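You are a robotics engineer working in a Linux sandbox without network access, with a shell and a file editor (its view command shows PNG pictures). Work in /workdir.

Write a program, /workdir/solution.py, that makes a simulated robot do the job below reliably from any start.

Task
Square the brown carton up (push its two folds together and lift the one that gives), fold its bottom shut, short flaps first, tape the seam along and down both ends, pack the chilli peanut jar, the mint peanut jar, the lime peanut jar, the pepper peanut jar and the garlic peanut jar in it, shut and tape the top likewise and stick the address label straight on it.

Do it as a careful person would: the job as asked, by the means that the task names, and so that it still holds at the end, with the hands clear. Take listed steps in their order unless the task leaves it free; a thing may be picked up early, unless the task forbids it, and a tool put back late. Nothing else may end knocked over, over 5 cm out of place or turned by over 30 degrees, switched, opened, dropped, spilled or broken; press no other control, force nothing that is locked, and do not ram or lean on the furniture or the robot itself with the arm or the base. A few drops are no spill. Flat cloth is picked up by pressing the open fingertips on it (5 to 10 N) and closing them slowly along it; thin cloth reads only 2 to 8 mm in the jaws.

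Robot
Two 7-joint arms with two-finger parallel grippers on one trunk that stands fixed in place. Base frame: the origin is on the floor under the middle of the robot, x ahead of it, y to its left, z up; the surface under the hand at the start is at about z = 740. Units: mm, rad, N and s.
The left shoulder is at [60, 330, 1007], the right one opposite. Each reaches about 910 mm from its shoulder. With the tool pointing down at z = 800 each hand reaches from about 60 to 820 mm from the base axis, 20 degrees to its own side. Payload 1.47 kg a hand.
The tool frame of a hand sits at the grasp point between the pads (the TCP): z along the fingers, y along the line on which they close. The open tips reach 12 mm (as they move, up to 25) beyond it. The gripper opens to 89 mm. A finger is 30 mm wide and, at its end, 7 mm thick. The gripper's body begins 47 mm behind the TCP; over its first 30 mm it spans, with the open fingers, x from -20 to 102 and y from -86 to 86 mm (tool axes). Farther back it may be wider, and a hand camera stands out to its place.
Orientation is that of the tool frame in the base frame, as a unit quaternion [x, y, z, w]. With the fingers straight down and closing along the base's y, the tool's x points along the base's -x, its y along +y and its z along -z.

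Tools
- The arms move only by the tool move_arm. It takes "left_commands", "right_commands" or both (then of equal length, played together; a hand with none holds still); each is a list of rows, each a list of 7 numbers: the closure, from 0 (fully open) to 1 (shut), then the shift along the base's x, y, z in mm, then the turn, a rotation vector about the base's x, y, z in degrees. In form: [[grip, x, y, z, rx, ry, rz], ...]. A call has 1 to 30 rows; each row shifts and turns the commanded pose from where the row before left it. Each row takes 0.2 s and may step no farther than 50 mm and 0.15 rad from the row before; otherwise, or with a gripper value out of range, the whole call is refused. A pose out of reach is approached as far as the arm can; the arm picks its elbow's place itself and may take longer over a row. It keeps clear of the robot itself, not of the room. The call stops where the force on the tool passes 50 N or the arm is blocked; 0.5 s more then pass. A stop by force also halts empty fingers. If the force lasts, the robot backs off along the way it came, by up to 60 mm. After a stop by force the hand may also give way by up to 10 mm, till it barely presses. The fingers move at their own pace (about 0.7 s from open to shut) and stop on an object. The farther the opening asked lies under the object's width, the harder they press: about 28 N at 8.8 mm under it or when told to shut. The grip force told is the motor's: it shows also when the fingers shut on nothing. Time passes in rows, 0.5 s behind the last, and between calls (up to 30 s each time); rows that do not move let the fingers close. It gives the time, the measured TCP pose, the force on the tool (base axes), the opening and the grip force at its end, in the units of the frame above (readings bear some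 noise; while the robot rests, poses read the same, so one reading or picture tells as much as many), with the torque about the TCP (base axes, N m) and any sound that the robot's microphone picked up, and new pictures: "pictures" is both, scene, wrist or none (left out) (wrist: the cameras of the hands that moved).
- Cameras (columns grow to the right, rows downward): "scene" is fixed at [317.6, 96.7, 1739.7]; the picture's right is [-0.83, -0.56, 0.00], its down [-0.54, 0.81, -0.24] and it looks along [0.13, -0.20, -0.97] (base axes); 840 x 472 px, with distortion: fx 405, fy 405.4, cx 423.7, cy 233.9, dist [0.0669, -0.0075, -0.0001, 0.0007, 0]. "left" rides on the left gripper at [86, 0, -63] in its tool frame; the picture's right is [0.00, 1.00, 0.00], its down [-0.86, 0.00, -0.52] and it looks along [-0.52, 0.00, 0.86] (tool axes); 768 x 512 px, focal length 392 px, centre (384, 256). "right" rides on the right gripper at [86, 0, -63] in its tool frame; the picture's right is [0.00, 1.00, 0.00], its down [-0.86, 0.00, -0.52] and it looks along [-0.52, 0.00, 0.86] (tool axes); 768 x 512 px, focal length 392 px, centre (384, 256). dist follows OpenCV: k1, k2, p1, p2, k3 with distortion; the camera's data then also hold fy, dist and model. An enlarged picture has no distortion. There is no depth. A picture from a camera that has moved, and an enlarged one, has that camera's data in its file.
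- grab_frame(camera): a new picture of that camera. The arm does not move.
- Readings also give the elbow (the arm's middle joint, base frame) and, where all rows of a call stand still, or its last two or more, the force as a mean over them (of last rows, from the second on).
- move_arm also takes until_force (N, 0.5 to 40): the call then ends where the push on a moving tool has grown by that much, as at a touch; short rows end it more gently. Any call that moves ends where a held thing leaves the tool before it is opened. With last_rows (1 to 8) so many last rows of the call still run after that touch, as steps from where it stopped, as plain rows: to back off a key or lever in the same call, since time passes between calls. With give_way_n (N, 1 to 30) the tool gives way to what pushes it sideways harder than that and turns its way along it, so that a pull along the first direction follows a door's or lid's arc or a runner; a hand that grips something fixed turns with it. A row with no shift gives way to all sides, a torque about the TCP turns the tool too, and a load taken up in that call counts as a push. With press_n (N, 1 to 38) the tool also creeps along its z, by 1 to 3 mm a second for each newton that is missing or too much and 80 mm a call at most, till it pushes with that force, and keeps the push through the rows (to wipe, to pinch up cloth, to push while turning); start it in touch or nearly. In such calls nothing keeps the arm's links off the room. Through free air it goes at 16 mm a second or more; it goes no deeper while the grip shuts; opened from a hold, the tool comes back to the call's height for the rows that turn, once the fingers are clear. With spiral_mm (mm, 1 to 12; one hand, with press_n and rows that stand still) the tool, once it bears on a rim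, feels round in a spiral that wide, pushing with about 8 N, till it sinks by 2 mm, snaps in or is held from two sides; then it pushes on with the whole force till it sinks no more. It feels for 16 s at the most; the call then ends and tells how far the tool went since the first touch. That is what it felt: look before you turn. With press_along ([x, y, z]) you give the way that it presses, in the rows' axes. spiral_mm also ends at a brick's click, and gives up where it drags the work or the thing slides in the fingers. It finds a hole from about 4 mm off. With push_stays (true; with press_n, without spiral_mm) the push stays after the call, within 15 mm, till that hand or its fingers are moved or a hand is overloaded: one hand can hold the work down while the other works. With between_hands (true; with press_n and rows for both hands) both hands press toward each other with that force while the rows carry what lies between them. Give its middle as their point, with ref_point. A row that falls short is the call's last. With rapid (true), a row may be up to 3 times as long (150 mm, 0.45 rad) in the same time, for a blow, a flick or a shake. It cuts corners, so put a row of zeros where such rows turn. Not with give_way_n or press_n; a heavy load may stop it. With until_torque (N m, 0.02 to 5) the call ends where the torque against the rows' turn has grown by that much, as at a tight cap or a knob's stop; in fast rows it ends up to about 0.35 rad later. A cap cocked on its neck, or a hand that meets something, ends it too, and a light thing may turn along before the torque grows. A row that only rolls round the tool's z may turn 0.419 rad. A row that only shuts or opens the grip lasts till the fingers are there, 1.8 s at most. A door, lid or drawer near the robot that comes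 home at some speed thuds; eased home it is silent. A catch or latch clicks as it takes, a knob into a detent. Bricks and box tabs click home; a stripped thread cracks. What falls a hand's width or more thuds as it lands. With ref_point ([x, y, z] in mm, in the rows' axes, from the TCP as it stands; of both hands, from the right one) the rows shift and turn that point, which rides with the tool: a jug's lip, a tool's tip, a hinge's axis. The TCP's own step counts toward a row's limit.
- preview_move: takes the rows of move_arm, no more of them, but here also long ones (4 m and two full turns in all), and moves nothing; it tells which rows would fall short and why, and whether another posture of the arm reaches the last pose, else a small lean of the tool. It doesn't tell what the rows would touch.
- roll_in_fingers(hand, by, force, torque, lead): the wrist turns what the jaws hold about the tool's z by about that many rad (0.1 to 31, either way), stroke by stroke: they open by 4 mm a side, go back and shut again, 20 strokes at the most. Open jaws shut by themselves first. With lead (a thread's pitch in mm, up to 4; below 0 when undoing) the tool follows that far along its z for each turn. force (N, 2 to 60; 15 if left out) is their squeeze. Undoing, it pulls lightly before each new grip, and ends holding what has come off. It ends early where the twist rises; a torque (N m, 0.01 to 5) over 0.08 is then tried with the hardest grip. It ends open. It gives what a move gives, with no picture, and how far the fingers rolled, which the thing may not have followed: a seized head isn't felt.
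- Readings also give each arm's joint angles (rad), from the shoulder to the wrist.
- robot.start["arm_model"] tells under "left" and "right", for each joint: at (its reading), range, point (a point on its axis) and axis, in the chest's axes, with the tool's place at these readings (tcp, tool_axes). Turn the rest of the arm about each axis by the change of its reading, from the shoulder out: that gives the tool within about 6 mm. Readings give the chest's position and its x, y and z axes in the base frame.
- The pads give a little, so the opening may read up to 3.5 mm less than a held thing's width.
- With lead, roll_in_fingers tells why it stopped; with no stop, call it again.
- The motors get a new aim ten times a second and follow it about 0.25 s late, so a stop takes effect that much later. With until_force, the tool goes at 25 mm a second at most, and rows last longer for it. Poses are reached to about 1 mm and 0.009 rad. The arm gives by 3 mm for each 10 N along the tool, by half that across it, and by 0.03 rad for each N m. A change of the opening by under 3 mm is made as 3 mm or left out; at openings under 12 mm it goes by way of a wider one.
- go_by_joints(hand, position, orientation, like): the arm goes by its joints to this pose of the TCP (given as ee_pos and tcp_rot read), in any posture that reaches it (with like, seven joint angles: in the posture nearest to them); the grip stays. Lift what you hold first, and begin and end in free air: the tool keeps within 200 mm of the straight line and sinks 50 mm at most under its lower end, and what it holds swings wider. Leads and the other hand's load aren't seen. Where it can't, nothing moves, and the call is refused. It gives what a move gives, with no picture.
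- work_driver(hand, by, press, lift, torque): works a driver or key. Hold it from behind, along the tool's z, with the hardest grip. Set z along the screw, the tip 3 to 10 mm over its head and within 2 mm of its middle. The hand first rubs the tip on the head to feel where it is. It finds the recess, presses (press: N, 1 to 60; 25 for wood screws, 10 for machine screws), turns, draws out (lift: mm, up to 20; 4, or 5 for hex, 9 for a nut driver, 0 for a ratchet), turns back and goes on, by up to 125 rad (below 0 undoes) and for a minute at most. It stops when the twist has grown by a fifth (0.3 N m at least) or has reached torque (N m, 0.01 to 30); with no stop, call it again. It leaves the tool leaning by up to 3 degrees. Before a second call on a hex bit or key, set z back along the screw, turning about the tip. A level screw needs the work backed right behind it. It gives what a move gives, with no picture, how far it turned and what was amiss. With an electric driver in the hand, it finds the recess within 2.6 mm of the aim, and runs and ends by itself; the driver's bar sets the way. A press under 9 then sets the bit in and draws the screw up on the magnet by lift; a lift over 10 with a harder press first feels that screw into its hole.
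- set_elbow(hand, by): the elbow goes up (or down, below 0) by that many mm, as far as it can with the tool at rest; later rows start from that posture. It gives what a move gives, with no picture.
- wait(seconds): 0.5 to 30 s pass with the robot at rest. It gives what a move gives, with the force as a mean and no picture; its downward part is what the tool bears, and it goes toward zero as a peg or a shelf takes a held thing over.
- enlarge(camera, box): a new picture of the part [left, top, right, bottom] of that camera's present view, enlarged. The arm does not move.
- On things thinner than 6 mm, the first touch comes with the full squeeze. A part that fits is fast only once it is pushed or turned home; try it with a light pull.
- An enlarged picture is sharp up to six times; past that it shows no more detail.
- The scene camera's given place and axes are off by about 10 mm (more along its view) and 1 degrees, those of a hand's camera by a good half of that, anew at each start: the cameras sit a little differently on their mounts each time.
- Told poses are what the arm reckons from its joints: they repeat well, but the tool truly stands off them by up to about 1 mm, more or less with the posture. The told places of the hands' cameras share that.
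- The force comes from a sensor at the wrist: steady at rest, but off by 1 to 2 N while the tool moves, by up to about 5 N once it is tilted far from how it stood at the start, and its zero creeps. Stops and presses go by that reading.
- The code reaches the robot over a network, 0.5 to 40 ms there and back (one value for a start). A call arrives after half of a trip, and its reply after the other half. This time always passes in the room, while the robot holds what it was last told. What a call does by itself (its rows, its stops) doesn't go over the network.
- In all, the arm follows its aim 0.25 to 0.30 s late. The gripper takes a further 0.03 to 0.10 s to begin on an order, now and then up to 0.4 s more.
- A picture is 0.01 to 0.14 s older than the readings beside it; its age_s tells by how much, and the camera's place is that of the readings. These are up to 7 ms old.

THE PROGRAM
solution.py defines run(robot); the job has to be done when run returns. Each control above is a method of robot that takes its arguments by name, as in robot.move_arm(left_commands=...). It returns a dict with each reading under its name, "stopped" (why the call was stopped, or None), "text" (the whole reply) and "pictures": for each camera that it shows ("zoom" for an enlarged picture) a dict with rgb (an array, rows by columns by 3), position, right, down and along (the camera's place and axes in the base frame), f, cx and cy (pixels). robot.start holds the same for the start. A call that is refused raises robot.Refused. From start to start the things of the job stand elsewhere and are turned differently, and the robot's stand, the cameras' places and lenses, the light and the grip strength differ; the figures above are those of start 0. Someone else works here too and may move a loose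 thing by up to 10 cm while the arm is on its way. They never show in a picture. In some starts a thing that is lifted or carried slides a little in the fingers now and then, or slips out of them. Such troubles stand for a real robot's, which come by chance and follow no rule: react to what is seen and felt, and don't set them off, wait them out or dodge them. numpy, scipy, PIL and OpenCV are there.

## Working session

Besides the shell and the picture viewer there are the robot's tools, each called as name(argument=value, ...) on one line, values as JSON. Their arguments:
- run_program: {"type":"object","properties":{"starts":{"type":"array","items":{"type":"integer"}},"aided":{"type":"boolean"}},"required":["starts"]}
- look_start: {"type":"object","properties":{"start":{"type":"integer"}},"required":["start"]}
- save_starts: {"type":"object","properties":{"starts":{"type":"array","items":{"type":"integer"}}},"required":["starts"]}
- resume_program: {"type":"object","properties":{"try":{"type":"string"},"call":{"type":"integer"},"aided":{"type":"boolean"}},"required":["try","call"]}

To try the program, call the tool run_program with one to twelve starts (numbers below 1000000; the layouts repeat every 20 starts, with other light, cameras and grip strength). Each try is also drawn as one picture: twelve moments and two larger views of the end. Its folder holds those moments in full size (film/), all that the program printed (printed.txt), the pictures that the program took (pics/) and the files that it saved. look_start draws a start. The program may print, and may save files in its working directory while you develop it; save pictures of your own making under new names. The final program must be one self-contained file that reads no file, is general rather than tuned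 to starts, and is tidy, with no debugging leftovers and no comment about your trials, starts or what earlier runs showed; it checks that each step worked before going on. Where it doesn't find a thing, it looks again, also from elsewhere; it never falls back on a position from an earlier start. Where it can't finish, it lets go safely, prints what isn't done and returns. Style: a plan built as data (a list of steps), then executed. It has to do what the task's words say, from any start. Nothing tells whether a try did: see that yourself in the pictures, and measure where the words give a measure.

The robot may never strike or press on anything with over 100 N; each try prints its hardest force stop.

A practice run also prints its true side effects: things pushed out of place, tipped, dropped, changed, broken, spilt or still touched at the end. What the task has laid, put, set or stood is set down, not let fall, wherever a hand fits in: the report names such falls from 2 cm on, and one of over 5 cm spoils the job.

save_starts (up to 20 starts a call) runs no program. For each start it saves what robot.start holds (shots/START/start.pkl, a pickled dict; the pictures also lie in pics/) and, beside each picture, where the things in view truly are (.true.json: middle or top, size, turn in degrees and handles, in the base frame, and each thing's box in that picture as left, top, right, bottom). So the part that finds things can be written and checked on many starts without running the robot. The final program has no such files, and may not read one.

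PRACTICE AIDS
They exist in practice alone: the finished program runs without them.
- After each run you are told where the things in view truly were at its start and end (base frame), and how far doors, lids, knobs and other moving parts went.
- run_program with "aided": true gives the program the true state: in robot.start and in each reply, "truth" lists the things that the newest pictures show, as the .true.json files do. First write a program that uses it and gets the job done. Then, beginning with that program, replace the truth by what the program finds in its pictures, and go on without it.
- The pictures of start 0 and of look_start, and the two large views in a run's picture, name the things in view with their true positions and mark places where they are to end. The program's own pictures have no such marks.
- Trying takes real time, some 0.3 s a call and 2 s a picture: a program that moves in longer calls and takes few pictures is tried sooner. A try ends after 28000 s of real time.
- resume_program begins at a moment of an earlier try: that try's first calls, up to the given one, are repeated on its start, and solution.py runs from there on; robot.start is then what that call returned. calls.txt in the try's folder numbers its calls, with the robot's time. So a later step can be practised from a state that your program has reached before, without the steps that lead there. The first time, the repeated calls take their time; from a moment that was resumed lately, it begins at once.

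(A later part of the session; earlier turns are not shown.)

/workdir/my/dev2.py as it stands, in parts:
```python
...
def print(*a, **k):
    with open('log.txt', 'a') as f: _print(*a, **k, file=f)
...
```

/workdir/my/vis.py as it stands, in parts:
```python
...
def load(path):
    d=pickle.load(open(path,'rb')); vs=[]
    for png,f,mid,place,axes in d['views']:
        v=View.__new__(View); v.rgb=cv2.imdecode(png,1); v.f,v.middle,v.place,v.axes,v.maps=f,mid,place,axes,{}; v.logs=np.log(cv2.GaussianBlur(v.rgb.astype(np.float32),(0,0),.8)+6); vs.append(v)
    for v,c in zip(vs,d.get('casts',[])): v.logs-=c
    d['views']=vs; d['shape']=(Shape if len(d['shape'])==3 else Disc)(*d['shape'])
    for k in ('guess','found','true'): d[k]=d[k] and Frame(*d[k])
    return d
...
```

```bash
cd /workdir; cat my/p2_b.py my/p2_d.py
```

```text
# ---------------------------------------------------------------- the tape gun
# The gun's own axes, from its handle: x toward the head, y toward the roll, z up as it lies.

GUN_GRIP, GUN_LEAN = V(45, 0, 1), -33     # the TCP on the handle, and the hand's lean about the line on which it closes
GUN_HANDLE = 22.0                         # its width
TO_ROLLER, ROLLER_RADIUS = V(191.5, -33.5, 0), 12.0
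ROLLER_END = Shape('roller', [('dark', drum(0, 0, ROLLER_RADIUS, (26,)) @ rx(90).T)], 6)
END_WALL, LID = 118.6, 5.0                # the outer faces, from the carton's middle and from its upper hinges
FAR, TOP, NEAR = (1, 0), (0, 1), (-1, 0)  # the outward normals (u, z) of the three faces that take tape


def roller_at(carton, u, z, tilt, push=(0, 0), longer=0, lean=GUN_LEAN):
    """The pose that has the roller at u, z over the seam while the carton bears on it with the force given.

    With a positive tilt the gun's head points toward the far end.
    """
    gun = np.stack([V(sin(tilt), 0, -cos(tilt)), V(cos(tilt), 0, sin(tilt)), V(0, -1, 0)], 1)
    lever = gun @ (TO_ROLLER + V(longer, 0, 0))
    force, soft = V(push[0], 0, push[1]), unit(np.cross(lever, V(0, 1, 0)))
    give = 1.5 * (force @ soft) * soft + 0.55 * force
    return Pose(carton.point(*(V(u, 0, z) - give - lever)), carton.R @ gun @ ry(lean) @ DOWN, 0)


def over_gun(gun, up, opening):
    return gun.hand(GUN_GRIP + up * UP, ry(GUN_LEAN) @ DOWN, opening, part=(0, 0, 0))


def gun_way(carton):
    """The stations at which the gun is turned from lying to upright."""
    return [Pose(V(500, -450, 1130), rz(90) @ ry(11) @ rx(-30) @ ry(-37) @ DOWN, 0), roller_at(carton, 150, 60, -30)]


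def take_gun(job):
    """Takes the gun by its handle and turns it upright over the carton."""
    arms = job.arms
    arms.swing('right', over_gun(job.gun, 200, 0), POSTURES['over gun'])
    gun = job.gun = job.close_in(GUN, job.gun, lambda frame: dict(right=[over_gun(frame, 110, 54)]))
    job.gun_home = job.gun_home or gun
    arms.move('right', over_gun(gun, 80, 54), over_gun(gun, 15, 54), step=25)
    arms.move('right', over_gun(gun, 0, 54), step=5)
    arms.grasp('right', GUN.name, GUN_HANDLE)
    arms.move('right', over_gun(gun, 60, 0), step=8, rest=2)
    show(arms, 'gun', ['right'])
    arms.move('right', over_gun(gun, 250, 0), *gun_way(job.carton), step=25, turn=5.5)


def find_seam(view, carton):
    """The carton's frame, set on the thin dark line between its long flaps."""
    grey = cv2.GaussianBlur(view.rgb.mean(2), (0, 0), 1.2)
    line = np.minimum(1 - grey / (cv2.morphologyEx(grey, cv2.MORPH_CLOSE, np.ones((15, 15))) + 1), 0.4)
    seam, darkness = view.trace(line, carton.shifted(0, 0, 3.5), 20)
    print('   seam', carton.local(seam.origin), seam.yaw - carton.yaw, round(darkness, 3))  #dev
    if darkness < 0.12:
        raise Failed('the long flaps do not meet in a seam')
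    return seam.at_height(carton.origin[2])


class Roller:
    """Rolls the gun over the carton's faces, and corrects its aim by what it sees and feels."""

    def __init__(self, job):
        self.job, self.arms, self.carton = job, job.arms, job.carton
        self.longer, self.lean, self.proud = 0.0, GUN_LEAN - 4, {FAR: -2.0, TOP: 0.0, NEAR: 0.0}

    def pose(self, face, at, force=0, gap=0, tilt=None):
        """The roller on a face, at a place u along the top or z down an end."""
        spot = V(at, LID) if face == TOP else V(face[0] * END_WALL, at)
        if tilt is None:
            tilt = {FAR: -37, TOP: np.interp(at, [-END_WALL, -80, 0], [28, 15, 0]), NEAR: 73}[face]
        middle = spot + (ROLLER_RADIUS + gap + self.proud[face]) * V(*face)
        return roller_at(self.carton, *middle, tilt, force * V(*face), self.longer, self.lean)

    def hop(self, *poses):
        self.arms.move('right', *poses, step=14, turn=5)
        self.arms.tare('right')

    def sight(self):
        """Shows the roller to the left camera, over the seam, and learns how the gun sits in the fingers."""
        u, gap = 5, 18
        aimed = self.carton.shifted(u, 0, LID + ROLLER_RADIUS + gap)
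        self.hop(self.pose(TOP, 60, gap=40, tilt=-20), self.pose(TOP, u, gap=gap, tilt=-15))
        for _ in range(4):
            view, = self.job.look('left')
            seen, fit = ROLLER_END.locate([view], aimed, 36, 0)
            eye, end = aimed.local(view.place), aimed.local(seen.point(0, -26, 0))
            _, v, z = eye + (end - eye) * eye[0] / (eye[0] - end[0]) + V(0, 26, 0)
            print('   roller', round(fit, 2), 'aside %.1f longer %.1f' % (v, -z))  #dev
            if DRY: return  #dev
            if fit < 0.4:
                break
            self.lean -= np.degrees(v / TO_ROLLER[0])
            self.longer -= z
            if abs(v) < 4:
                return
            self.hop(self.pose(TOP, u, gap=gap, tilt=-15))
        raise Failed('the roller is not to be seen over the seam')

    def press(self, face, at, force):
        """Rolls to a place, and returns once the roller presses there."""
        for _ in range(8):
            self.arms.move('right', self.pose(face, at, force), step=6, turn=3, rest=1)
            felt = (self.arms.force('right') @ self.carton.R)[::2] @ face
            print('[%d] at %.0f felt %.1f longer %.1f' % (self.arms.robot.n, at, felt, self.longer), V(*self.proud.values()), self.arms.force('right') @ self.carton.R, self.arms.opening('right'), 'left', self.arms.force('left') @ self.carton.R)  #dev
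            if DRY: self.arms.heard += 'rip'; return  #dev
            excess = np.clip((felt - force) * (1.2 if face == FAR else 0.5), -3.5, 4)
            if face == TOP:
                self.longer += excess
            else:
                self.proud[face] += excess
            if felt > 0.7 * force:
                return
        raise Failed('the roller does not meet the carton')

    def lay(self, face, *places, force=6.5):
        """Rolls from place to place. Returns whether tape was heard to unwind on each stretch, and not to break."""
        whole = True
        for at in places:
            self.arms.heard = ''
            self.press(face, at, force)
            whole &= 'rip' in self.arms.heard and 'snap' not in self.arms.heard
        return whole

    def cut(self, leg):
        """Tips the gun until its blade is heard to cut the tape at the near end."""
        self.arms.heard = ''
        for z in (-leg, -47):
            self.arms.move('right', self.pose(NEAR, z, 4, tilt=55), step=5, turn=2.5)
            for tilt in (47, 44, 41, 38):
                self.arms.move('right', self.pose(NEAR, z, 4, tilt=tilt), step=5, turn=2.5, rest=1)
                show(self.arms, f'cut {tilt}', ['right'], K=self.carton)
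                if 'snap' in self.arms.heard or DRY:
                    self.arms.move('right', self.pose(NEAR, z, gap=35, tilt=tilt), step=8)
                    return True
        self.arms.move('right', self.pose(NEAR, -leg, gap=35, tilt=45), step=8)
        return False


def brace(job):
    """Moves the left hand off the seam, and holds the carton down beside it."""
    arms, carton = job.arms, job.carton

    def finger(z):
        return carton.hand((-40, 66, z), rx(-42) @ ACROSS, part=(-15, 0, tips(0)))

    if np.linalg.norm(arms.aim['left'].p - finger(0).p) > 25:
        arms.move('left', arms.aim['left'].shifted(20 * UP), finger(25), finger(8), step=15)
        arms.tare('left')
        arms.move('left', finger(-5), step=4, rest=2)
    arms.press('left', -UP, 22)


def tape_seam(job, leg):
    """Runs one strip up the far end, along the seam and down the near end, and cuts it off."""
    job.arms.press('left', -UP, 22)
    job.carton = find_seam(*job.look('left'), job.carton)
    roller = Roller(job)
    pose, edge = roller.pose, END_WALL - 12
    for _ in range(3):
        roller.sight()
        roller.hop(pose(TOP, 60, gap=30, tilt=-20), pose(TOP, END_WALL + 26, gap=25, tilt=-30), pose(FAR, -leg - 6, gap=12))
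        roller.press(FAR, -leg - 6, 6)
        whole = roller.lay(FAR, -25, -3, force=6)
        roller.hop(pose(FAR, -3, gap=5), pose(FAR, LID + 22, tilt=-30), pose(TOP, edge, gap=8))
        roller.press(TOP, edge, 4.5)
        if not (whole & roller.lay(TOP, 80, 45)):
            continue
        brace(job)
        whole = roller.lay(TOP, 0, -45, -78, -edge)
        roller.hop(pose(TOP, -edge, gap=6), pose(TOP, -END_WALL - 18, gap=3, tilt=50), pose(NEAR, -4, gap=9))
        roller.press(NEAR, -4, 6.5)
        whole &= roller.lay(NEAR, -leg)
        whole &= roller.cut(leg)
        roller.hop(roller_at(job.carton, -170, 50, 25), roller_at(job.carton, 0, 60, 0))
        if whole:
            job.look('left')  #dev
            return
    raise Failed('the tape does not lie in one piece along the seam')


def put_gun_back(job):
    """Takes the left hand off the carton, and lays the gun where it was."""
    arms, gun, carton = job.arms, job.gun_home, job.carton
    here = arms.aim['left']
    arms.move('left', here.shifted(20 * UP), here.shifted(V(-60, 130, 130)))
    arms.move('right', *gun_way(carton)[::-1], over_gun(gun, 250, 0), over_gun(gun, 60, 0), step=25, turn=5.5)
    arms.move('right', over_gun(gun, 1, 0), step=8, rest=1)
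    show(arms, 'gun down', ['right'])
    arms.release('right', 54)
    arms.move('right', over_gun(gun, 40, 54), over_gun(gun, 110, 54), step=25, rest=1)
    job.gun, job.gun_home = job.find(GUN, gun, 'right'), None
    arms.move('right', over_gun(gun, 240, 0))
# ---------------------------------------------------------------- the label
# The label's own axes, from its middle: x along it, away from the end that overhangs the feeder.

PANEL, PINCH = 38.0, 20.0     # the label bends in thirds; the fingertips end this far from the first bend
LEVEL = V((0, 0, 1), (1, 0, 0), (0, 1, 0))    # fingers along x, closing vertically, camera toward +y
ON_FEEDER, HANGING = (20, 0, 0), (20, 35, 40)     # how steeply the thirds slope down, from the fingers on
LAYING = [HANGING, (23, 28, 24), (26, 18, 9), (30, 6, 0)]
LABEL_PLACE = V(0, -45, LID + 2)     # on the near long flap, in the carton's axes


def bent(slopes):
    """Points along the label from the fingertips to its far end, which stays where it is when the label lies flat."""
    steps = [length * V(cos(a), 0, -sin(a)) for length, a in zip((PINCH, PANEL, PANEL), slopes)]
    return V(1.5 * PANEL, 0, 0) - np.cumsum([V(0, 0, 0)] + steps[::-1], 0)[::-1]


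def holding_label(frame, slopes, skew, shift=(0, 0, 0), opening=0):
    return frame.hand(bent(slopes)[0] + shift, ry(slopes[0]) @ rz(skew) @ LEVEL, opening)


def eye_on(target, distance, yaw, pitch):
    """The pose from which a hand's camera looks at the target, along the yaw and by the pitch off the vertical."""
    R = rz(yaw) @ ry(CAMERA_TILT - pitch) @ DOWN
    return Pose(target - R @ (CAMERA + distance * V(-sin(CAMERA_TILT), 0, cos(CAMERA_TILT))), R, 0)


def find_long_edges(view, carton):
    """The shut carton's frame, set midway between the long edges of its top."""
    logs = cv2.GaussianBlur(view.logs, (0, 0), 1)
    steps = np.minimum(np.linalg.norm(cv2.Sobel(logs, -1, 1, 0) + 1j * cv2.Sobel(logs, -1, 0, 1), axis=2), 1.5)
    (left, a), (right, b) = [view.trace(steps, carton.shifted(0, s * (SHORT + 2), LID), 9) for s in (1, -1)]
    print('   edges', carton.local(left.origin), left.yaw, carton.local(right.origin), right.yaw, round(a, 2), round(b, 2))  #dev
    return left.toward(right, 0.5).at_height(carton.origin[2])


def best_skew(label, carton):
    """The least turn of the hand against the label that keeps the wrist clear of the carton."""
    def room(skew):
        pose = holding_label(label, ON_FEEDER, skew)
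        axis = carton.local(pose.p - np.outer(range(50, 280, 10), pose.R[:, 2]))
        return np.linalg.norm(np.maximum(np.abs(axis[:, :2]) - (LONG, SHORT), 0), axis=1).min()

    return max(range(0, -41, -4), key=lambda skew: min(room(skew), 65))


def take_label(job):
    """Pinches the label's free end and peels it off the feeder, while the right camera watches."""
    arms = job.arms

    def ready(label):
        job.skew = best_skew(label, job.carton)
        return dict(left=[holding_label(label, ON_FEEDER, job.skew, (-35, 0, 80), 36)],
                    right=[eye_on(label.origin, 270, 70, 48)])

    poses = ready(job.label)
    arms.rise('left', TABLE + 260)
    arms.swing('left', poses['left'][0].shifted(90 * UP), POSTURES['with label'])
    arms.swing('right', poses['right'][0], POSTURES['at feeder'])
    label = job.label = job.close_in(LABEL, job.label, ready, eyes=['right'])
    print('skew', job.skew)  #dev
    arms.move('left', *[holding_label(label, ON_FEEDER, job.skew, shift, 36) for shift in ((-40, 0, 30), (-35, 0, 0))], step=15)
    arms.move('left', holding_label(label, ON_FEEDER, job.skew, (-2, 0, 0), 36), step=8, rest=1)
    arms.set_jaws('left', 0)
    arms.holds['left'] = LABEL.name
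    arms.move('left', holding_label(label, (20, 20, 20), job.skew, (0, 0, 12)), step=5)
    arms.move('left', holding_label(label, (20, 20, 20), job.skew, (-10, 0, 90)), step=20, rest=1)
    show(arms, 'label up', ['left'])  #dev
    if LABEL.locate(job.look('right'), label, 12, 0)[1] > LABEL.least_fit and not DRY:
        arms.holds['left'] = None
        raise Missed('the label is still on the feeder')


def stick_label(job):
    """Lays the label down from its far end, holds that with the right hand and draws the left hand out."""
    arms = job.arms
    arms.move('right', arms.aim['right'].shifted(V(-30, -80, 40)))
    arms.swing('right', eye_on(job.carton.point(0, -20, 0), 280, job.carton.yaw + 180, 32), POSTURES['over label'])
    job.carton = job.find(standing(job.carton, LID), job.carton, 'right')
    job.carton = find_long_edges(*job.look('right'), job.carton)
    place = aim = job.carton.shifted(*LABEL_PLACE)

    hover = 14 * UP
    hanging = Shape(LABEL.name, [('white', np.vstack([bent(HANGING) + hover + (0, y, 0) for y in (-46, 46)]))], 8)
    arms.go(left=[holding_label(aim, HANGING, job.skew, 45 * UP)],
            right=[eye_on(place.point(-10, 0, 40), 240, place.yaw + 180, 42)], step=25, turn=5)
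    for _ in range(3):
        arms.move('left', holding_label(aim, HANGING, job.skew, hover), step=15, rest=2)
        seen = job.find(hanging, place, 'right', reach=24, swing=20)
        snap(job, 'hanging', place)  #dev
        off, turn = place.local(seen.origin), seen.yaw - place.yaw
        if abs(off[1]) < 2.5 and abs(turn) < 1:
            break
        aim = Frame(place.origin + rz(-turn) @ (aim.origin - seen.origin), aim.yaw - turn)
    arms.move('left', *[holding_label(aim, slopes, job.skew) for slopes in LAYING], step=4, turn=2, rest=1)

    arms.move('right', place.hand((55, 0, 90), AHEAD), place.hand((PANEL, 0, 12), AHEAD), step=20)
    arms.bear_down('right', 20, 7)
    arms.holds['left'] = None
    arms.move('left', holding_label(aim, LAYING[-1], job.skew, (0, 0, 3), 14))
    arms.move('left', holding_label(aim, LAYING[-1], job.skew, (-35, 0, 3), 14), step=4)
    arms.move('left', holding_label(aim, LAYING[-1], job.skew, (-70, 0, 45)), step=20)
    job.label = place


def rub_label(job):
    """Rubs the whole label down from its far end on, while the left hand holds the carton, and checks how it lies."""
    arms, place = job.arms, job.label
    arms.move('left', *[job.carton.hand((-88, 62, z), ry(40) @ LEVEL) for z in (60, 25)], step=25, turn=5)
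    arms.bear_down('left', 25, 12)
    arms.press('right', -UP, 7)
    depth = place.local(arms.aim['right'].p)[2] - tips(0)
    lanes = [(x, side * 38 * (-1) ** k, depth) for k, x in enumerate((42, 21, 0, -21, -42)) for side in (1, -1)]
    for ends in zip(lanes[::2], lanes[1::2]):
        arms.move('right', *[place.hand(p, AHEAD) for p in ends], step=8, rest=1)
        show(arms, 'rubbed', K=place)  #dev
    arms.go(**{h: [arms.aim[h].shifted(25 * UP)] for h in HANDS}, step=15)
    arms.go(left=[arms.aim['left'].shifted(job.carton.R @ V(-40, 60, 90))],
            right=[eye_on(place.origin, 260, place.yaw + 180, 30)], rest=1)
    seen = job.find(LABEL, place, 'right', reach=24, swing=20)
    snap(job, 'stuck', place)  #dev
    if abs(seen.yaw - place.yaw) > 4 or np.linalg.norm(seen.origin - place.origin) > 15:
        raise Failed('the label does not lie straight at its place')
```

```bash
cd /workdir; cat my/dev2.py my/true_see.py my/final.py my/ed.py; cat my/fake.py | head -120
```

```text
import json, time as _time
np.set_printoptions(precision=1, suppress=True, linewidth=200)
KNOWN = ('time:', 'left_', 'right_', 'chest', 'left joints allow', 'right joints allow')
class Log:
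    def __init__(s, robot):
        s._r = robot; s.n = 0; s.start = robot.start; s.Refused = robot.Refused; s.truth = {}
        s._take(robot.start)
        if 'arm_model' not in s.start: s.start = dict(s.start, arm_model=ARM_MODEL)
    def _take(s, r):
        s.seen = []
        for t in r.get('truth', []) or []:
            s.truth[t['name']] = t; s.seen.append(t['name'])
    def __getattr__(s, name):
        f = getattr(s._r, name)
        def call(**kw):
            r = f(**kw); s.n += 1; s._take(r)
            with open('states.jsonl', 'a') as fh: fh.write(json.dumps({'n': s.n, 'call': name, **{k: v for k, v in r.items() if k not in ('pictures', 'text')}}) + '\n')
            extra = [l for l in r['text'].split('\n') if l and not l.startswith(KNOWN) and 'so far' not in l]
            if extra and name not in ('enlarge','grab_frame'): print(f'   [{s.n} {name}]', ' | '.join(extra).replace('; the commanded pose is now the measured one','').replace('the force on the tool changed by as much as was asked','touch').split('; the commanded')[0][:300])
            return r
        return call
    def carton(s):
        T = s.truth; c = T.get('brown carton') if 'brown carton' in s.seen else None
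        o = f"   [{s.n}] carton {c['centre']} yaw {c['yaw']} tilt {c['tilt']} " if c else f'   [{s.n}] '
        c = T.get('brown carton inside') if 'brown carton inside' in s.seen else None
        if c: o += f"in {c['top']} "
        for n in sorted(s.seen, key=lambda n: n.split()[::-1]):
            t = T[n]
            if 'now' in t:
                w = n.split()[2:]
                o += ' ' + w[0][0].upper() + {'wall': 'w', 'top': 't', 'bottom': 'b'}[w[1]] + f"={t['now']:.0f}"
        print(o.replace('.0',''))
_print = print
def print(*a, **k):
    with open('log.txt', 'a') as f: _print(*a, **k, file=f)
DRY = 'DRY' in globals()
def show(arms, tag='', hs=HANDS, K=None):
    R = np.eye(3) if K is None else K.R
    print(f'[{arms.robot.n}]', tag, *[f"{h[0]} p{arms.place(h) if K is None else K.local(arms.place(h))} F{arms.force(h)@R} w{arms.opening(h)}" for h in hs])
def peek(arms, cam='scene'):
    arms.robot.grab_frame(camera=cam); arms.robot.carton()
def joints(arms):
    print('   q', *[np.round(arms.reply[h + '_joint angles'], 2).tolist() for h in HANDS])
ARM_MODEL = {'left': {'at': [0.4105, -0.53023, 0.03246, 2.07851, 0.01588, 1.59296, -2.70317], 'range': [[-3.05433, 3.05433], [-2.02458, 2.05949], [-3.05433, 3.05433], [-0.05236, 3.15905], [-3.05433, 3.05433], [-1.65806, 3.10669], [-3.05433, 3.05433]], 'point': [[60.0, 330.0, 0.0], [60.0, 330.0, 0.0], [-75.9, 389.1, 252.8], [-35.0, 369.5, 279.3], [272.8, 223.6, 364.4], [272.8, 223.6, 364.4], [341.6, 191.3, 267.4]], 'axis': [[0.0, 0.0, -1.0], [0.3991, 0.9169, 0.0], [0.4637, -0.2018, -0.8627], [0.4246, 0.9052, 0.0164], [-0.905, 0.4249, -0.0223], [0.425, 0.9052, 0.0007], [-0.0004, -0.0005, 1.0]], 'slides': [False, False, False, False, False, False, False], 'tcp': [341.7, 191.4, 117.6], 'tool_axes': [[-1.0, 0.0004, -0.0004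], [0.0004, 1.0, 0.0005], [0.0004, 0.0005, -1.0]]}, 'right': {'at': [0.78959, -0.27681, -0.13142, 2.03802, -0.03613, 1.37864, -2.47139], 'range': [[-3.05433, 3.05433], [-2.02458, 2.05949], [-3.05433, 3.05433], [-0.05236, 3.15905], [-3.05433, 3.05433], [-1.65806, 3.10669], [-3.05433, 3.05433]], 'point': [[60.0, -330.0, 0.0], [60.0, -330.0, 0.0], [3.6, -386.9, 281.8], [43.7, -356.2, 296.1], [320.6, -140.4, 306.6], [320.6, -140.4, 306.6], [380.1, -93.2, 209.6]], 'axis': [[0.0, 0.0, 1.0], [-0.7101, 0.7041, 0.0], [-0.1925, -0.1941, 0.9619], [-0.6151, 0.7876, 0.0358], [0.7693, 0.6096, -0.1912], [-0.621, 0.7838, 0.0004], [-0.0004, 0.0002, -1.0]], 'slides': [False, False, False, False, False, False, False], 'tcp': [380.1, -93.2, 59.8], 'tool_axes': [[-1.0, 0.0003, 0.0004], [0.0003, 1.0, 0.0002], [-0.0004, 0.0002, -1.0]]}}
def snap(job, tag, K):
    if DRY: return
    job.robot.grab_frame(camera='right'); show(job.arms, tag, K=K); t = job.robot.truth['address label']; print('    ', K.local(t['centre']), round(t['yaw'] - K.yaw + 90, 1), {k: v for k, v in t.items() if k not in ('name','centre','size','yaw','box')})
import pickle
_Job = Job; _loc = {Shape: Shape.locate, Disc: Disc.locate}
LOG = None
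def true_frame(name, guess):
    T = LOG.truth
    if DRY and not T:
        for c in ('scene', 'left', 'right'): T.update({t['name']: t for t in json.load(open(f'/workdir/shots/{TRY if TRY.isdigit() else TRY.split("start")[1]}/pics/000_{c}.true.json'))['things']})
    z = guess.origin[2]
    if name == 'flat carton': t = T['brown carton']; return Frame((*t['centre'][:2], z), t['yaw'] + 90)
    if name == 'tape gun':
        if DRY and 'red tape gun' not in T: return Frame((411, -552, 769), 0)
        t = T['red tape gun']; return Frame(t['handles'][0], t['yaw'])
    if name == 'address label': t = T[name]; return Frame((*t['centre'][:2], z), guess.yaw + wrap(t['yaw'] + 90 - guess.yaw, 180))
    if name.endswith('jar'): t = T[name.replace('jar', 'peanut jar')]; return Frame(V(*t['centre']) - (0, 0, 38), guess.yaw)
    if name == 'carton' and not DRY:
        a, b = T['brown carton'], T['brown carton back wall']
        return Frame((*(V(*a['centre']) + b['centre'])[:2] / 2, z), guess.yaw + wrap(a['yaw'] - guess.yaw, 90))
def locate(shape, views, guess, reach, swing):
    try: true = true_frame(shape.name, guess)
    except KeyError: true = None
    if DRY: return (true if true and LOG.n < 9 else guess), 1
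    t = _time.time(); frame, fit = _loc[type(shape)](shape, views, guess, reach, swing)
    print(f'[{LOG.n}] see {shape.name} {frame.origin} {frame.yaw:.1f} fit {fit:.2f} moved {np.linalg.norm(frame.origin - guess.origin):.0f}',
          f'err {true.local(frame.origin)} {frame.yaw - true.yaw:.1f}' if true else '', f'{_time.time() - t:.1f}s')
    pickle.dump(dict(views=[(cv2.imencode('.png', v.rgb)[1], v.f, v.middle, v.place, v.axes) for v in views], casts=[np.log(cv2.GaussianBlur(v.rgb.astype(np.float32), (0, 0), 0.8) + 6)[0, 0] - v.logs[0, 0] for v in views], shape=tuple(shape), guess=(guess.origin, guess.yaw), reach=reach, swing=swing,
                     found=(frame.origin, frame.yaw), true=true and (true.origin, true.yaw)), open(f'see_{LOG.n:03d}_{shape.name.split()[0]}.pkl', 'wb'))
    return frame, fit
Shape.locate = Disc.locate = locate
if DRY:
    calibrate = lambda *a: np.zeros(6)
    colour_cast = lambda *a: np.zeros(3)
    find_seam = find_long_edges = lambda view, carton: carton
    class View:
        def __init__(s, *a): s.place = V(0, 0, 2000)
class Job(_Job):
    def __init__(s, robot, state=None):
        global LOG
        LOG = Log(robot); _Job.__init__(s, LOG); s.casts = {h: np.zeros(3) for h in HANDS}
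        for h in HANDS:
            if s.arms.aim[h].opening < 30: s.arms.aim[h] = s.arms.aim[h].opened(0)
        if state:
            F = lambda v: Frame(v[1], v[2]) if isinstance(v, tuple) and v[0] == 'F' else {k: F(x) for k, x in v.items()} if isinstance(v, dict) else V(*v) if isinstance(v, list) else v
            for k, v in state.items():
                if k == 'aim': s.arms.aim = {h: Pose(V(*p), np.array(R), o) for h, (p, R, o) in v.items()}
                elif k in ('zero', 'holds'): setattr(s.arms, k, F(v))
                else: setattr(s, k, F(v))
def dump(job):
    F = lambda v: ('F', v.origin.tolist(), float(v.yaw)) if isinstance(v, Frame) else {k: F(x) for k, x in v.items()} if isinstance(v, dict) else v.tolist() if isinstance(v, (np.ndarray, np.floating)) else v
    d = {k: F(v) for k, v in vars(job).items() if k not in ('robot', 'arms')}
    d.update(zero=F(job.arms.zero), holds=job.arms.holds, aim={h: (p.p.tolist(), p.R.tolist(), float(p.opening)) for h, p in job.arms.aim.items()})
    open(f'job_{LOG.n}.txt', 'w').write(repr(d))
def attempt(job, *steps):
    try:
        for f in steps:
            f, *a = f if isinstance(f, tuple) else (f,)
            f(job, *a); print('==', f.__name__, job.robot.n, 't', round(job.arms.reply['time'])); joints(job.arms); dump(job)
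    except (Failed, job.robot.Refused) as e:
        print('FAILED', e); show(job.arms); joints(job.arms); peek(job.arms)
def camera_at(target, distance, yaw, pitch, opening=0):
    R = rz(yaw) @ ry(31.15 - pitch) @ DOWN
    return Pose(V(*target) - R @ V(-0.517, 0, 0.856) * distance - R @ V(86, 0, -63), R, opening)
_perform = perform
def perform(job, step):
    try: _perform(job, step)
    except Exception as e:
        print('FAILED', step.goal, '|', e); show(job.arms); joints(job.arms)
        if not DRY:
            for c in ('left', 'right', 'scene'): job.robot.grab_frame(camera=c)
            job.robot.carton()
        raise
    print('==', PLAN.index(step), step.goal, job.robot.n, 't', round(job.arms.reply['time']), *[np.round(job.arms.reply[h + '_joint angles'], 2).tolist() for h in HANDS]); dump(job)
def resume(robot, state, first, last=99):
    job = Job(robot, state=state)
    try:
        for step in PLAN[first:last + 1]: perform(job, step)
    except (Failed, robot.Refused): pass
"""builds the final solution.py, without the development lines"""
import glob,re
parts=[open(f).read().strip('\n') for f in sorted(glob.glob('/workdir/my/p[0-3]_*.py'))]
s='\n\n\n'.join(parts)+'\n'
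s=''.join(l for l in s.splitlines(True) if not l.rstrip().endswith('#dev') and not re.match(r'\s*(show|snap|joints|peek)\(',l))
s=s.replace(' and not DRY','').replace(' or DRY','')
assert 'DRY' not in s
compile(s,'solution.py','exec'); open('/workdir/solution.py','w').write(s); print(len(s.splitlines()),'lines')
def sub(path,*pairs):
    s=open(path).read()
    for a,b in pairs:
        assert s.count(a)==1,(path,a,s.count(a)); s=s.replace(a,b)
    open(path,'w').write(s)
"""dry run: python3 my/fake.py TRY CALL  (kinematics only)"""
import sys,json,pickle,os; sys.path.insert(0,'/workdir/my')
from kin import *
H=('left','right')
def state(tr,call):
    if call==0:
        s=pickle.load(open(f'/workdir/shots/{tr}/start.pkl','rb')); return s
    d=f'/workdir/runs/{tr}'; S=[json.loads(l) for l in open(d+'/states.jsonl')]
    n=len([l for l in open(d+'/calls.txt') if l.strip() and l.split()[0].isdigit()])
    return S[call-(n-len(S))-1]
class Refused(Exception): pass
class Fake:
    Refused=Refused
    def __init__(s,st,verbose=True):
        s.start=dict(st,text=''); s.q={h:np.array(st[h+'_joint angles']) for h in H}
        s.p={h:(np.array(st[h+'_ee_pos']),Rot.from_quat(st[h+'_tcp_rot']).as_matrix()) for h in H}; s.w={h:st[h+'_grip_width'] for h in H}; s.n=0; s.t=0; s.extra={}; s.trace=[]; s.rec=[]; s.warn=0
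    def reply(s,text=''):
        r={'stopped':None,'text':text,'truth':[],'pictures':{'left':0,'right':0},'time':s.t}
        for h in H:
            r[h+'_ee_pos']=list(s.p[h][0]); r[h+'_tcp_rot']=list(Rot.from_matrix(s.p[h][1]).as_quat()); r[h+'_contact_force']=[0,0,0]; r[h+'_wrist_torque']=[0,0,0]; r[h+'_grip_width']=s.w[h]; r[h+'_finger_force']=0; r[h+'_joint angles']=list(s.q[h])
        return r
    def move_arm(s,left_commands=None,right_commands=None,**kw):
        s.n+=1; C={h:c for h,c in zip(H,(left_commands,right_commands)) if c}; W={}
        def note(k,v,info=''):
            if k not in W or v<W[k][0]: W[k]=(round(float(v),2),info)
        for i in range(len(list(C.values())[0])):
            s.t+=0.2
            for h,c in C.items():
                row=c[i]; p,R=s.p[h]; p=p+np.array(row[1:4]); R=Rot.from_rotvec(np.radians(row[4:7])).as_matrix()@R; s.p[h]=(p,R); s.w[h]=89*(1-row[0])
                q,e=ik(h,p,R,s.q[h])
                if e>1: note(h+' UNREACHABLE',-e,f'row {i} {np.round(p)} q{np.round(q,2)}')
                if np.abs(q-s.q[h]).max()>0.6: note(h+' jump',-np.abs(q-s.q[h]).max(),f'row {i}')
                s.q[h]=q
                if q[3]<0.75: note(h+' stretched',q[3],f'row {i} {np.round(p)}')
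                m=np.minimum(q-LO,HI-q)
                if m.min()<0.1: note(h+' limit',m.min(),f'j{m.argmin()+1} row {i}')
                for k,(d,l) in clear(h,q,s.w[h],extra=s.extra).items():
                    if d<(12 if l<8 else 1) and not (k=='table' and l==8): note(f'{h} {k}',d,f'link {l} row {i}')
                d=self_clear(h,q,s.w[h])
                if d<15: note(h+' self',d,f'row {i}')
            s.rec.append((s.n,{h:s.p[h]+(s.w[h],) for h in H}))
            d=pair_clear(s.q['left'],s.q['right'],s.w['left'],s.w['right'])
            if d[0]<(25 if min(d[1:])>=7 else 55): note('pair',d[0],f'links {d[1:]} row {i}')
        s.t+=0.5; s.trace.append({h:s.q[h].copy() for h in H})
        W={k:v for k,v in W.items() if not (k=='right gun')}; s.warn+=bool(W)
        if W and s.warn<=120: sys.stdout.write(f'call {s.n}: '+'; '.join(f'{k} {v[0]} {v[1]}' for k,v in W.items())+'\n')
        return s.reply()
    def go_by_joints(s,hand,position,orientation,like=None):
        s.n+=1; h=hand; p=np.array(position); R=Rot.from_quat(orientation).as_matrix()
        q,e=ik(h,p,R,like if like is not None else s.q[h],it=150); W=[]
        if e>1: W.append(f'UNREACHABLE {e:.0f}')
        if like is not None and np.abs(q-like).max()>0.7: W.append(f'far from like {np.round(q,2).tolist()}')
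        q0=s.q[h]; p0=s.p[h][0]; worst={}
        for t in np.linspace(0,1,15):
            s.q[h]=q0+(q-q0)*t; a=fk(h,s.q[h])[0]
            v={k:d for k,(d,l) in clear(h,s.q[h],s.w[h],extra=s.extra).items()}; v['self']=self_clear(h,s.q[h],s.w[h])-10; v['pair']=pair_clear(s.q['left'],s.q['right'],s.w['left'],s.w['right'])[0]-35
            v['line']=200-np.linalg.norm(a-(p0+(p-p0)*np.clip((a-p0)@(p-p0)/max(1,(p-p0)@(p-p0)),0,1))); v['sink']=a[2]-min(p0[2],p[2])+35
            for k,d in v.items(): worst[k]=min(worst.get(k,1e9),d)
        W+=[f'{k} {d:.0f}' for k,d in worst.items() if d<20]
        s.p[h]=(p,R); s.t+=3; s.rec.append((s.n,{h:s.p[h]+(s.w[h],) for h in H})); s.trace.append({h:s.q[h].copy() for h in H})
        if W: sys.stdout.write(f'call {s.n} swing {h}: '+'; '.join(W)+'\n')
        return s.reply()
    def __getattr__(s,name):
        def f(**kw): s.n+=1; s.trace.append({h:s.q[h].copy() for h in H}); return s.reply()
        return f
if __name__=='__main__':
    os.makedirs('/tmp/dry',exist_ok=True); src=open('/workdir/solution.py').read(); os.chdir('/tmp/dry'); open('log.txt','w'); g={'DRY':True,'TRY':sys.argv[1]}; exec(src,g)
    f=Fake(state(sys.argv[1],int(sys.argv[2]))); g['FAKE']=f; g['run'](f); pickle.dump(f.rec,open('/tmp/dry/rows.pkl','wb')); print(*[l for l in open('log.txt') if l.startswith(('FAIL',))],sep='',end=''); print('dry ok',f.n,'calls',round(f.t),'s',{h:np.round(f.q[h],2) for h in H})
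    if len(sys.argv)>3:
        ims=[view([caps(h,f.trace[int(k)-1][h],f.w[h]) for h in H],list(WORLD.values())[:5]+g.get('BOXES',[]),0.33) for k in sys.argv[3:]]
        cv2.imwrite('/workdir/my/a.png',np.vstack(ims))
```

```bash
cd /workdir; ls -d runs/*start16 runs/*start33 runs/*start46; grep -l "held thing left" runs/*/log.txt | tail -20; for d in $(ls -d runs/*start16 runs/*start33 runs/*start46); do echo "--- $d"; grep -B4 -A5 "held thing left" $d/log.txt | cut -c1-260 | tail -40; done
```

```text
runs/058_start16
runs/059_start16
runs/060_start16
runs/061_start16
runs/063_start16
runs/064_start16
runs/071_start33
runs/072_start46
runs/016_start15/log.txt
runs/029_start15/log.txt
runs/031_start15/log.txt
runs/037_start15/log.txt
runs/038_start15/log.txt
runs/061_start16/log.txt
runs/071_start33/log.txt
runs/072_start41/log.txt
runs/072_start46/log.txt
--- runs/058_start16
--- runs/059_start16
--- runs/060_start16
--- runs/061_start16
[33] see lime jar [465.8 163.3 750. ] 0.0 fit 0.90 moved 2 err [ 0.8 -2.7  0. ] 0.0 0.2s
jar lime [465.8 163.3 750. ] [-45. -15.] -71.55023757810271
[35] gripped l p[465.3 162.8 813.6] F[ 0.  -0.1  0.3] w51.4
[36] lifted l p[465.6 163.3 833.9] F[ 0.3  0.  -1.3] w51.4
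   [37 move_arm] heard: thud | stopped in row 9 (left hand): the held thing left the tool
FAILED the lime jar has slipped
[37]  l p[ 460.2  137.5 1018.2] F[ 0.1 -0.4 -0.2] w0.0 r p[ 474.3 -369.7 1038.2] F[-0.1 -0.1 -0. ] w55.9
   q [0.34, 0.1, 0.17, 1.75, -0.1, 1.54, -0.31] [-0.12, -0.32, -0.0, 2.19, 0.07, 1.14, -0.51]
   [38] carton [344, -174, 792] yaw 109 tilt 90  Lb=90 Bt=1 Ft=1 Lt=0 Rt=0 Lw=88 Rw=88
--- runs/063_start16
--- runs/064_start16
--- runs/071_start33
== 11 pack the chilli peanut jar 212 t 406 [0.6, 0.5, 0.38, 1.35, -0.02, 1.05, 2.6] [-0.14, -0.31, 0.01, 2.19, 0.08, 1.14, -0.5]
   facing mint -55.623017494606856 -15 5.8
[216] see mint jar [429.  69. 750.] 0.0 fit 0.85 moved 1 err [ 1. -1.  0.] 0.0 0.0s
[219] lifted l p[428.5  69.3 818.2] F[-0.1  0.  -0.9] w52.1
   [221 go_by_joints] heard: thud | stopped (left hand): the held thing left the tool
Trying again: the mint jar has slipped out of the fingers.
   facing mint -55.623017494606856 -15 4.5
[225] see mint jar [427.  63. 750.] 0.0 fit 0.85 moved 6 err [1. 0. 0.] 0.0 0.0s
[228] lifted l p[426.6  63.1 817.9] F[-0.1 -0.1 -0.9] w51.7
[231] see carton [ 434.9 -139.8  838. ] -70.1 fit 0.57 moved 1 err [-0.4 -2.1  0. ] 1.9 0.3s
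--
[251] see lime jar [397. 150. 750.] 0.0 fit 0.67 moved 72 err [-1.  0.  0.] 0.0 0.0s
   facing lime -70.62301749460686 -75 13.9
[256] see lime jar [398. 149. 750.] 0.0 fit 0.87 moved 1 err [ 0. -1.  0.] 0.0 0.0s
[259] lifted l p[397.3 148.8 818.3] F[-0.3 -0.1 -1. ] w52.1
   [260 move_arm] heard: thud | stopped in row 7 (left hand): the held thing left the tool
Trying again: the lime jar has slipped out of the fingers.
   facing lime -70.62301749460686 -75 13.9
[264] see lime jar [288.  39. 750.] 0.0 fit 0.00 moved 156 err [ -22. -431.   22.] 0.0 0.0s
[266] see lime jar [288.  39. 750.] 0.0 fit 0.00 moved 156 err [ -22. -431.   22.] 0.0 0.0s
[268] see lime jar [288.  39. 750.] 0.0 fit 0.00 moved 156 err [ -22. -431.   22.] 0.0 0.0s
--- runs/072_start46
== 11 pack the chilli peanut jar 239 t 464 [0.61, 0.49, 0.35, 1.36, 0.0, 1.05, 2.58] [-0.14, -0.31, 0.01, 2.19, 0.07, 1.14, -0.5]
   facing mint -56.19486509217896 0 12.7
[243] see mint jar [396.  78. 750.] 0.0 fit 0.82 moved 1 err [1. 1. 0.] 0.0 0.0s
[246] lifted l p[396.7  78.  818. ] F[ 0.  -0.  -1.1] w52.1
   [247 move_arm] heard: thud | stopped in row 6 (left hand): the held thing left the tool
Trying again: the mint jar has slipped out of the fingers.
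   facing mint -56.19486509217896 0 11.4
[252] see mint jar [395.  79. 750.] 0.0 fit 0.81 moved 1 err [1. 1. 0.] 0.0 0.0s
[255] lifted l p[395.3  78.9 818.1] F[-0.2  0.  -1. ] w52.1
[258] see carton [ 437.2 -138.5  838. ] -70.3 fit 0.53 moved 3 err [-0.7 -0.6  0. ] 0.7 0.2s
```

```bash
cd /workdir; ls runs/072_start46 | grep -v -E "see_|job_"; cat runs/072_start46/printed.txt | tail -5; for r in 072_start46:243:249 071_start33:216:222 071_start33:256:262; do IFS=: read d a b <<< $r; python3 - <<E
import json
for l in open('/workdir/runs/$d/states.jsonl'):
    s=json.loads(l)
    if $a<=s['n']<=$b: print(s['n'],s['call'],s.get('time'),s.get('left_ee_pos'),s.get('left_grip_width'),s.get('left_finger_force'),[ (t['name'],t['centre'],t.get('tilt')) for t in s.get('truth',[]) or [] if 'mint' in t['name'] or 'lime' in t['name']][:2])
E
done
```

```text
calls.txt
film
film.png
log.txt
pics
printed.txt
solution.py
states.jsonl
243 grab_frame None None None None [('mint peanut jar', [395.0, 77.0, 788.0], 0), ('lime peanut jar', [445.0, 168.0, 788.0], 0)]
244 move_arm 472.1 [396.4, 78.2, 797.7] 69.9 0.1 [('mint peanut jar', [395.0, 77.0, 788.0], 0), ('lime peanut jar', [445.0, 168.0, 788.0], 0)]
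245 move_arm 473.8 [396.5, 78.3, 798.0] 52.1 27.4 [('mint peanut jar', [395.0, 78.0, 788.0], 0), ('lime peanut jar', [445.0, 168.0, 788.0], 0)]
246 move_arm 475.3 [396.7, 78.0, 818.0] 52.1 27.8 [('mint peanut jar', [394.0, 78.0, 793.0], 1), ('lime peanut jar', [445.0, 168.0, 788.0], 0)]
247 move_arm 477.0 [397.0, 78.7, 976.8] 0.0 16.5 [('mint peanut jar', [394.0, 78.0, 788.0], 1), ('lime peanut jar', [445.0, 168.0, 788.0], 0)]
248 move_arm 478.0 [397.3, 78.7, 1018.1] 0.0 17.7 [('mint peanut jar', [394.0, 78.0, 788.0], 0), ('lime peanut jar', [445.0, 168.0, 788.0], 0)]
249 go_by_joints 478.8 [396.3, 78.2, 1018.2] 0.0 17.4 [('mint peanut jar', [394.0, 78.0, 788.0], 0), ('lime peanut jar', [445.0, 168.0, 788.0], 0)]
216 grab_frame None None None None [('mint peanut jar', [428.0, 70.0, 788.0], 0), ('lime peanut jar', [469.0, 164.0, 788.0], 0)]
217 move_arm 415.7 [428.7, 69.2, 797.7] 71.2 0.1 [('mint peanut jar', [428.0, 70.0, 788.0], 0), ('lime peanut jar', [469.0, 164.0, 788.0], 0)]
218 move_arm 417.4 [428.6, 69.2, 797.8] 52.1 28.3 [('mint peanut jar', [428.0, 70.0, 788.0], 0), ('lime peanut jar', [469.0, 164.0, 788.0], 0)]
219 move_arm 419.0 [428.5, 69.3, 818.2] 52.1 27.9 [('mint peanut jar', [427.0, 70.0, 808.0], 0), ('lime peanut jar', [469.0, 164.0, 788.0], 0)]
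220 move_arm 421.0 [428.2, 69.6, 1019.1] 52.1 27.3 [('mint peanut jar', [427.0, 70.0, 1009.0], 0), ('lime peanut jar', [469.0, 164.0, 788.0], 0)]
221 go_by_joints 422.1 [434.1, 21.5, 1023.5] 0.0 17.4 [('mint peanut jar', [426.0, 63.0, 788.0], 0), ('lime peanut jar', [469.0, 164.0, 788.0], 0)]
222 go_by_joints 423.0 [429.2, 68.7, 1018.1] 0.0 17.7 [('mint peanut jar', [426.0, 63.0, 788.0], 0), ('lime peanut jar', [469.0, 164.0, 788.0], 0)]
256 grab_frame None None None None [('mint peanut jar', [436.0, -139.0, 783.0], 6), ('lime peanut jar', [398.0, 150.0, 788.0], 0)]
257 move_arm 477.1 [397.1, 148.6, 797.8] 69.9 0.1 [('mint peanut jar', [436.0, -139.0, 783.0], 6), ('lime peanut jar', [398.0, 150.0, 788.0], 0)]
258 move_arm 478.8 [397.0, 148.6, 797.9] 52.1 28.1 [('mint peanut jar', [436.0, -139.0, 783.0], 6), ('lime peanut jar', [397.0, 150.0, 788.0], 1)]
259 move_arm 480.4 [397.3, 148.8, 818.3] 52.1 28.0 [('mint peanut jar', [436.0, -139.0, 783.0], 6), ('lime peanut jar', [397.0, 150.0, 809.0], 1)]
260 move_arm 482.3 [397.7, 148.4, 1018.6] 8.7 3.6 [('mint peanut jar', [436.0, -139.0, 783.0], 6), ('lime peanut jar', [464.0, 202.0, 776.0], 90)]
261 go_by_joints 483.1 [397.8, 148.5, 1018.4] 0.0 18.2 [('mint peanut jar', [436.0, -139.0, 783.0], 6), ('lime peanut jar', [396.0, 314.0, 766.0], 90)]
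262 move_arm 484.9 [398.2, 149.4, 887.6] 70.5 0.0 [('mint peanut jar', [436.0, -139.0, 783.0], 6), ('lime peanut jar', [310.0, 470.0, 766.0], 90)]
```

```bash
cd /workdir; cat my/sv.py my/vis.py; ls runs/072_start41 | grep -E "see_2[45]"; ls runs/071_start33 | grep see_26; python3 - <<E
import pickle,cv2,numpy as np
ims=[]
for f in ('runs/072_start41/see_250_lime.pkl','runs/071_start33/see_256_lime.pkl','runs/071_start33/see_268_lime.pkl','runs/072_start46/see_243_mint.pkl'):
    d=pickle.load(open(f,'rb')); ims.append(cv2.imdecode(d['views'][0][0],1)[:,:,::-1])
cv2.imwrite('my/a.png',np.vstack([np.hstack(ims[:2]),np.hstack(ims[2:])]))
E
```

```text
exec(open('/workdir/my/vis.py').read())
run=glob.glob(f'/workdir/runs/{sys.argv[1]}*')[0]; ims=[]
for n in sys.argv[4:]:
    for f in sorted(glob.glob(f'{run}/see_{n}*.pkl')):
        d=load(f); ims+=[both(d,k) for k in range(min(2,len(d['views'])))]
sheet(ims,int(sys.argv[2]),int(sys.argv[3]))
import glob,pickle,time,sys
for f in ['/workdir/my/p0_core.py']+sorted(glob.glob('/workdir/my/p1_*.py')+glob.glob('/workdir/my/p2_*.py')): exec(open(f).read())
np.set_printoptions(precision=1,suppress=True,linewidth=200)
def draw(view,shape,f,im=None,col=(255,255,0)):
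    im=view.rgb[:,:,::-1].copy() if im is None else im
    for c,p in shape.parts if isinstance(shape,Shape) else [(0,drum(0,0,shape.radius,(shape.height,)))]:
        px=view.pixels(f.origin+p@f.R.T)
        if len(px)>2: cv2.polylines(im,[(np.clip(cv2.convexHull(px.astype(np.float32)),-1e4,1e4)*16).astype(np.int32)],True,col,1,cv2.LINE_AA,4)
    return im
def sheet(ims,cols,w,path='/workdir/my/a.png'):
    ims=[cv2.resize(i if i.ndim==3 else cv2.cvtColor(((i+1)*127).astype(np.uint8),cv2.COLOR_GRAY2BGR),(w,w*i.shape[0]//i.shape[1]),interpolation=cv2.INTER_AREA) for i in ims]
    while len(ims)%cols: ims.append(np.zeros_like(ims[0]))
    cv2.imwrite(path,np.vstack([np.hstack(ims[i:i+cols]) for i in range(0,len(ims),cols)]))
def load(path):
    d=pickle.load(open(path,'rb')); vs=[]
    for png,f,mid,place,axes in d['views']:
        v=View.__new__(View); v.rgb=cv2.imdecode(png,1); v.f,v.middle,v.place,v.axes,v.maps=f,mid,place,axes,{}; v.logs=np.log(cv2.GaussianBlur(v.rgb.astype(np.float32),(0,0),.8)+6); vs.append(v)
    for v,c in zip(vs,d.get('casts',[])): v.logs-=c
    d['views']=vs; d['shape']=(Shape if len(d['shape'])==3 else Disc)(*d['shape'])
    for k in ('guess','found','true'): d[k]=d[k] and Frame(*d[k])
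    return d
def both(d,k=0):
    v=d['views'][k]; im=draw(v,d['shape'],d['found'],col=(0,0,255))
    return draw(v,d['shape'],d['true'] or d['guess'],im,(255,255,0))
see_248_lime.pkl
see_250_lime.pkl
see_252_lime.pkl
see_254_lime.pkl
see_264_lime.pkl
see_266_lime.pkl
see_268_lime.pkl
```

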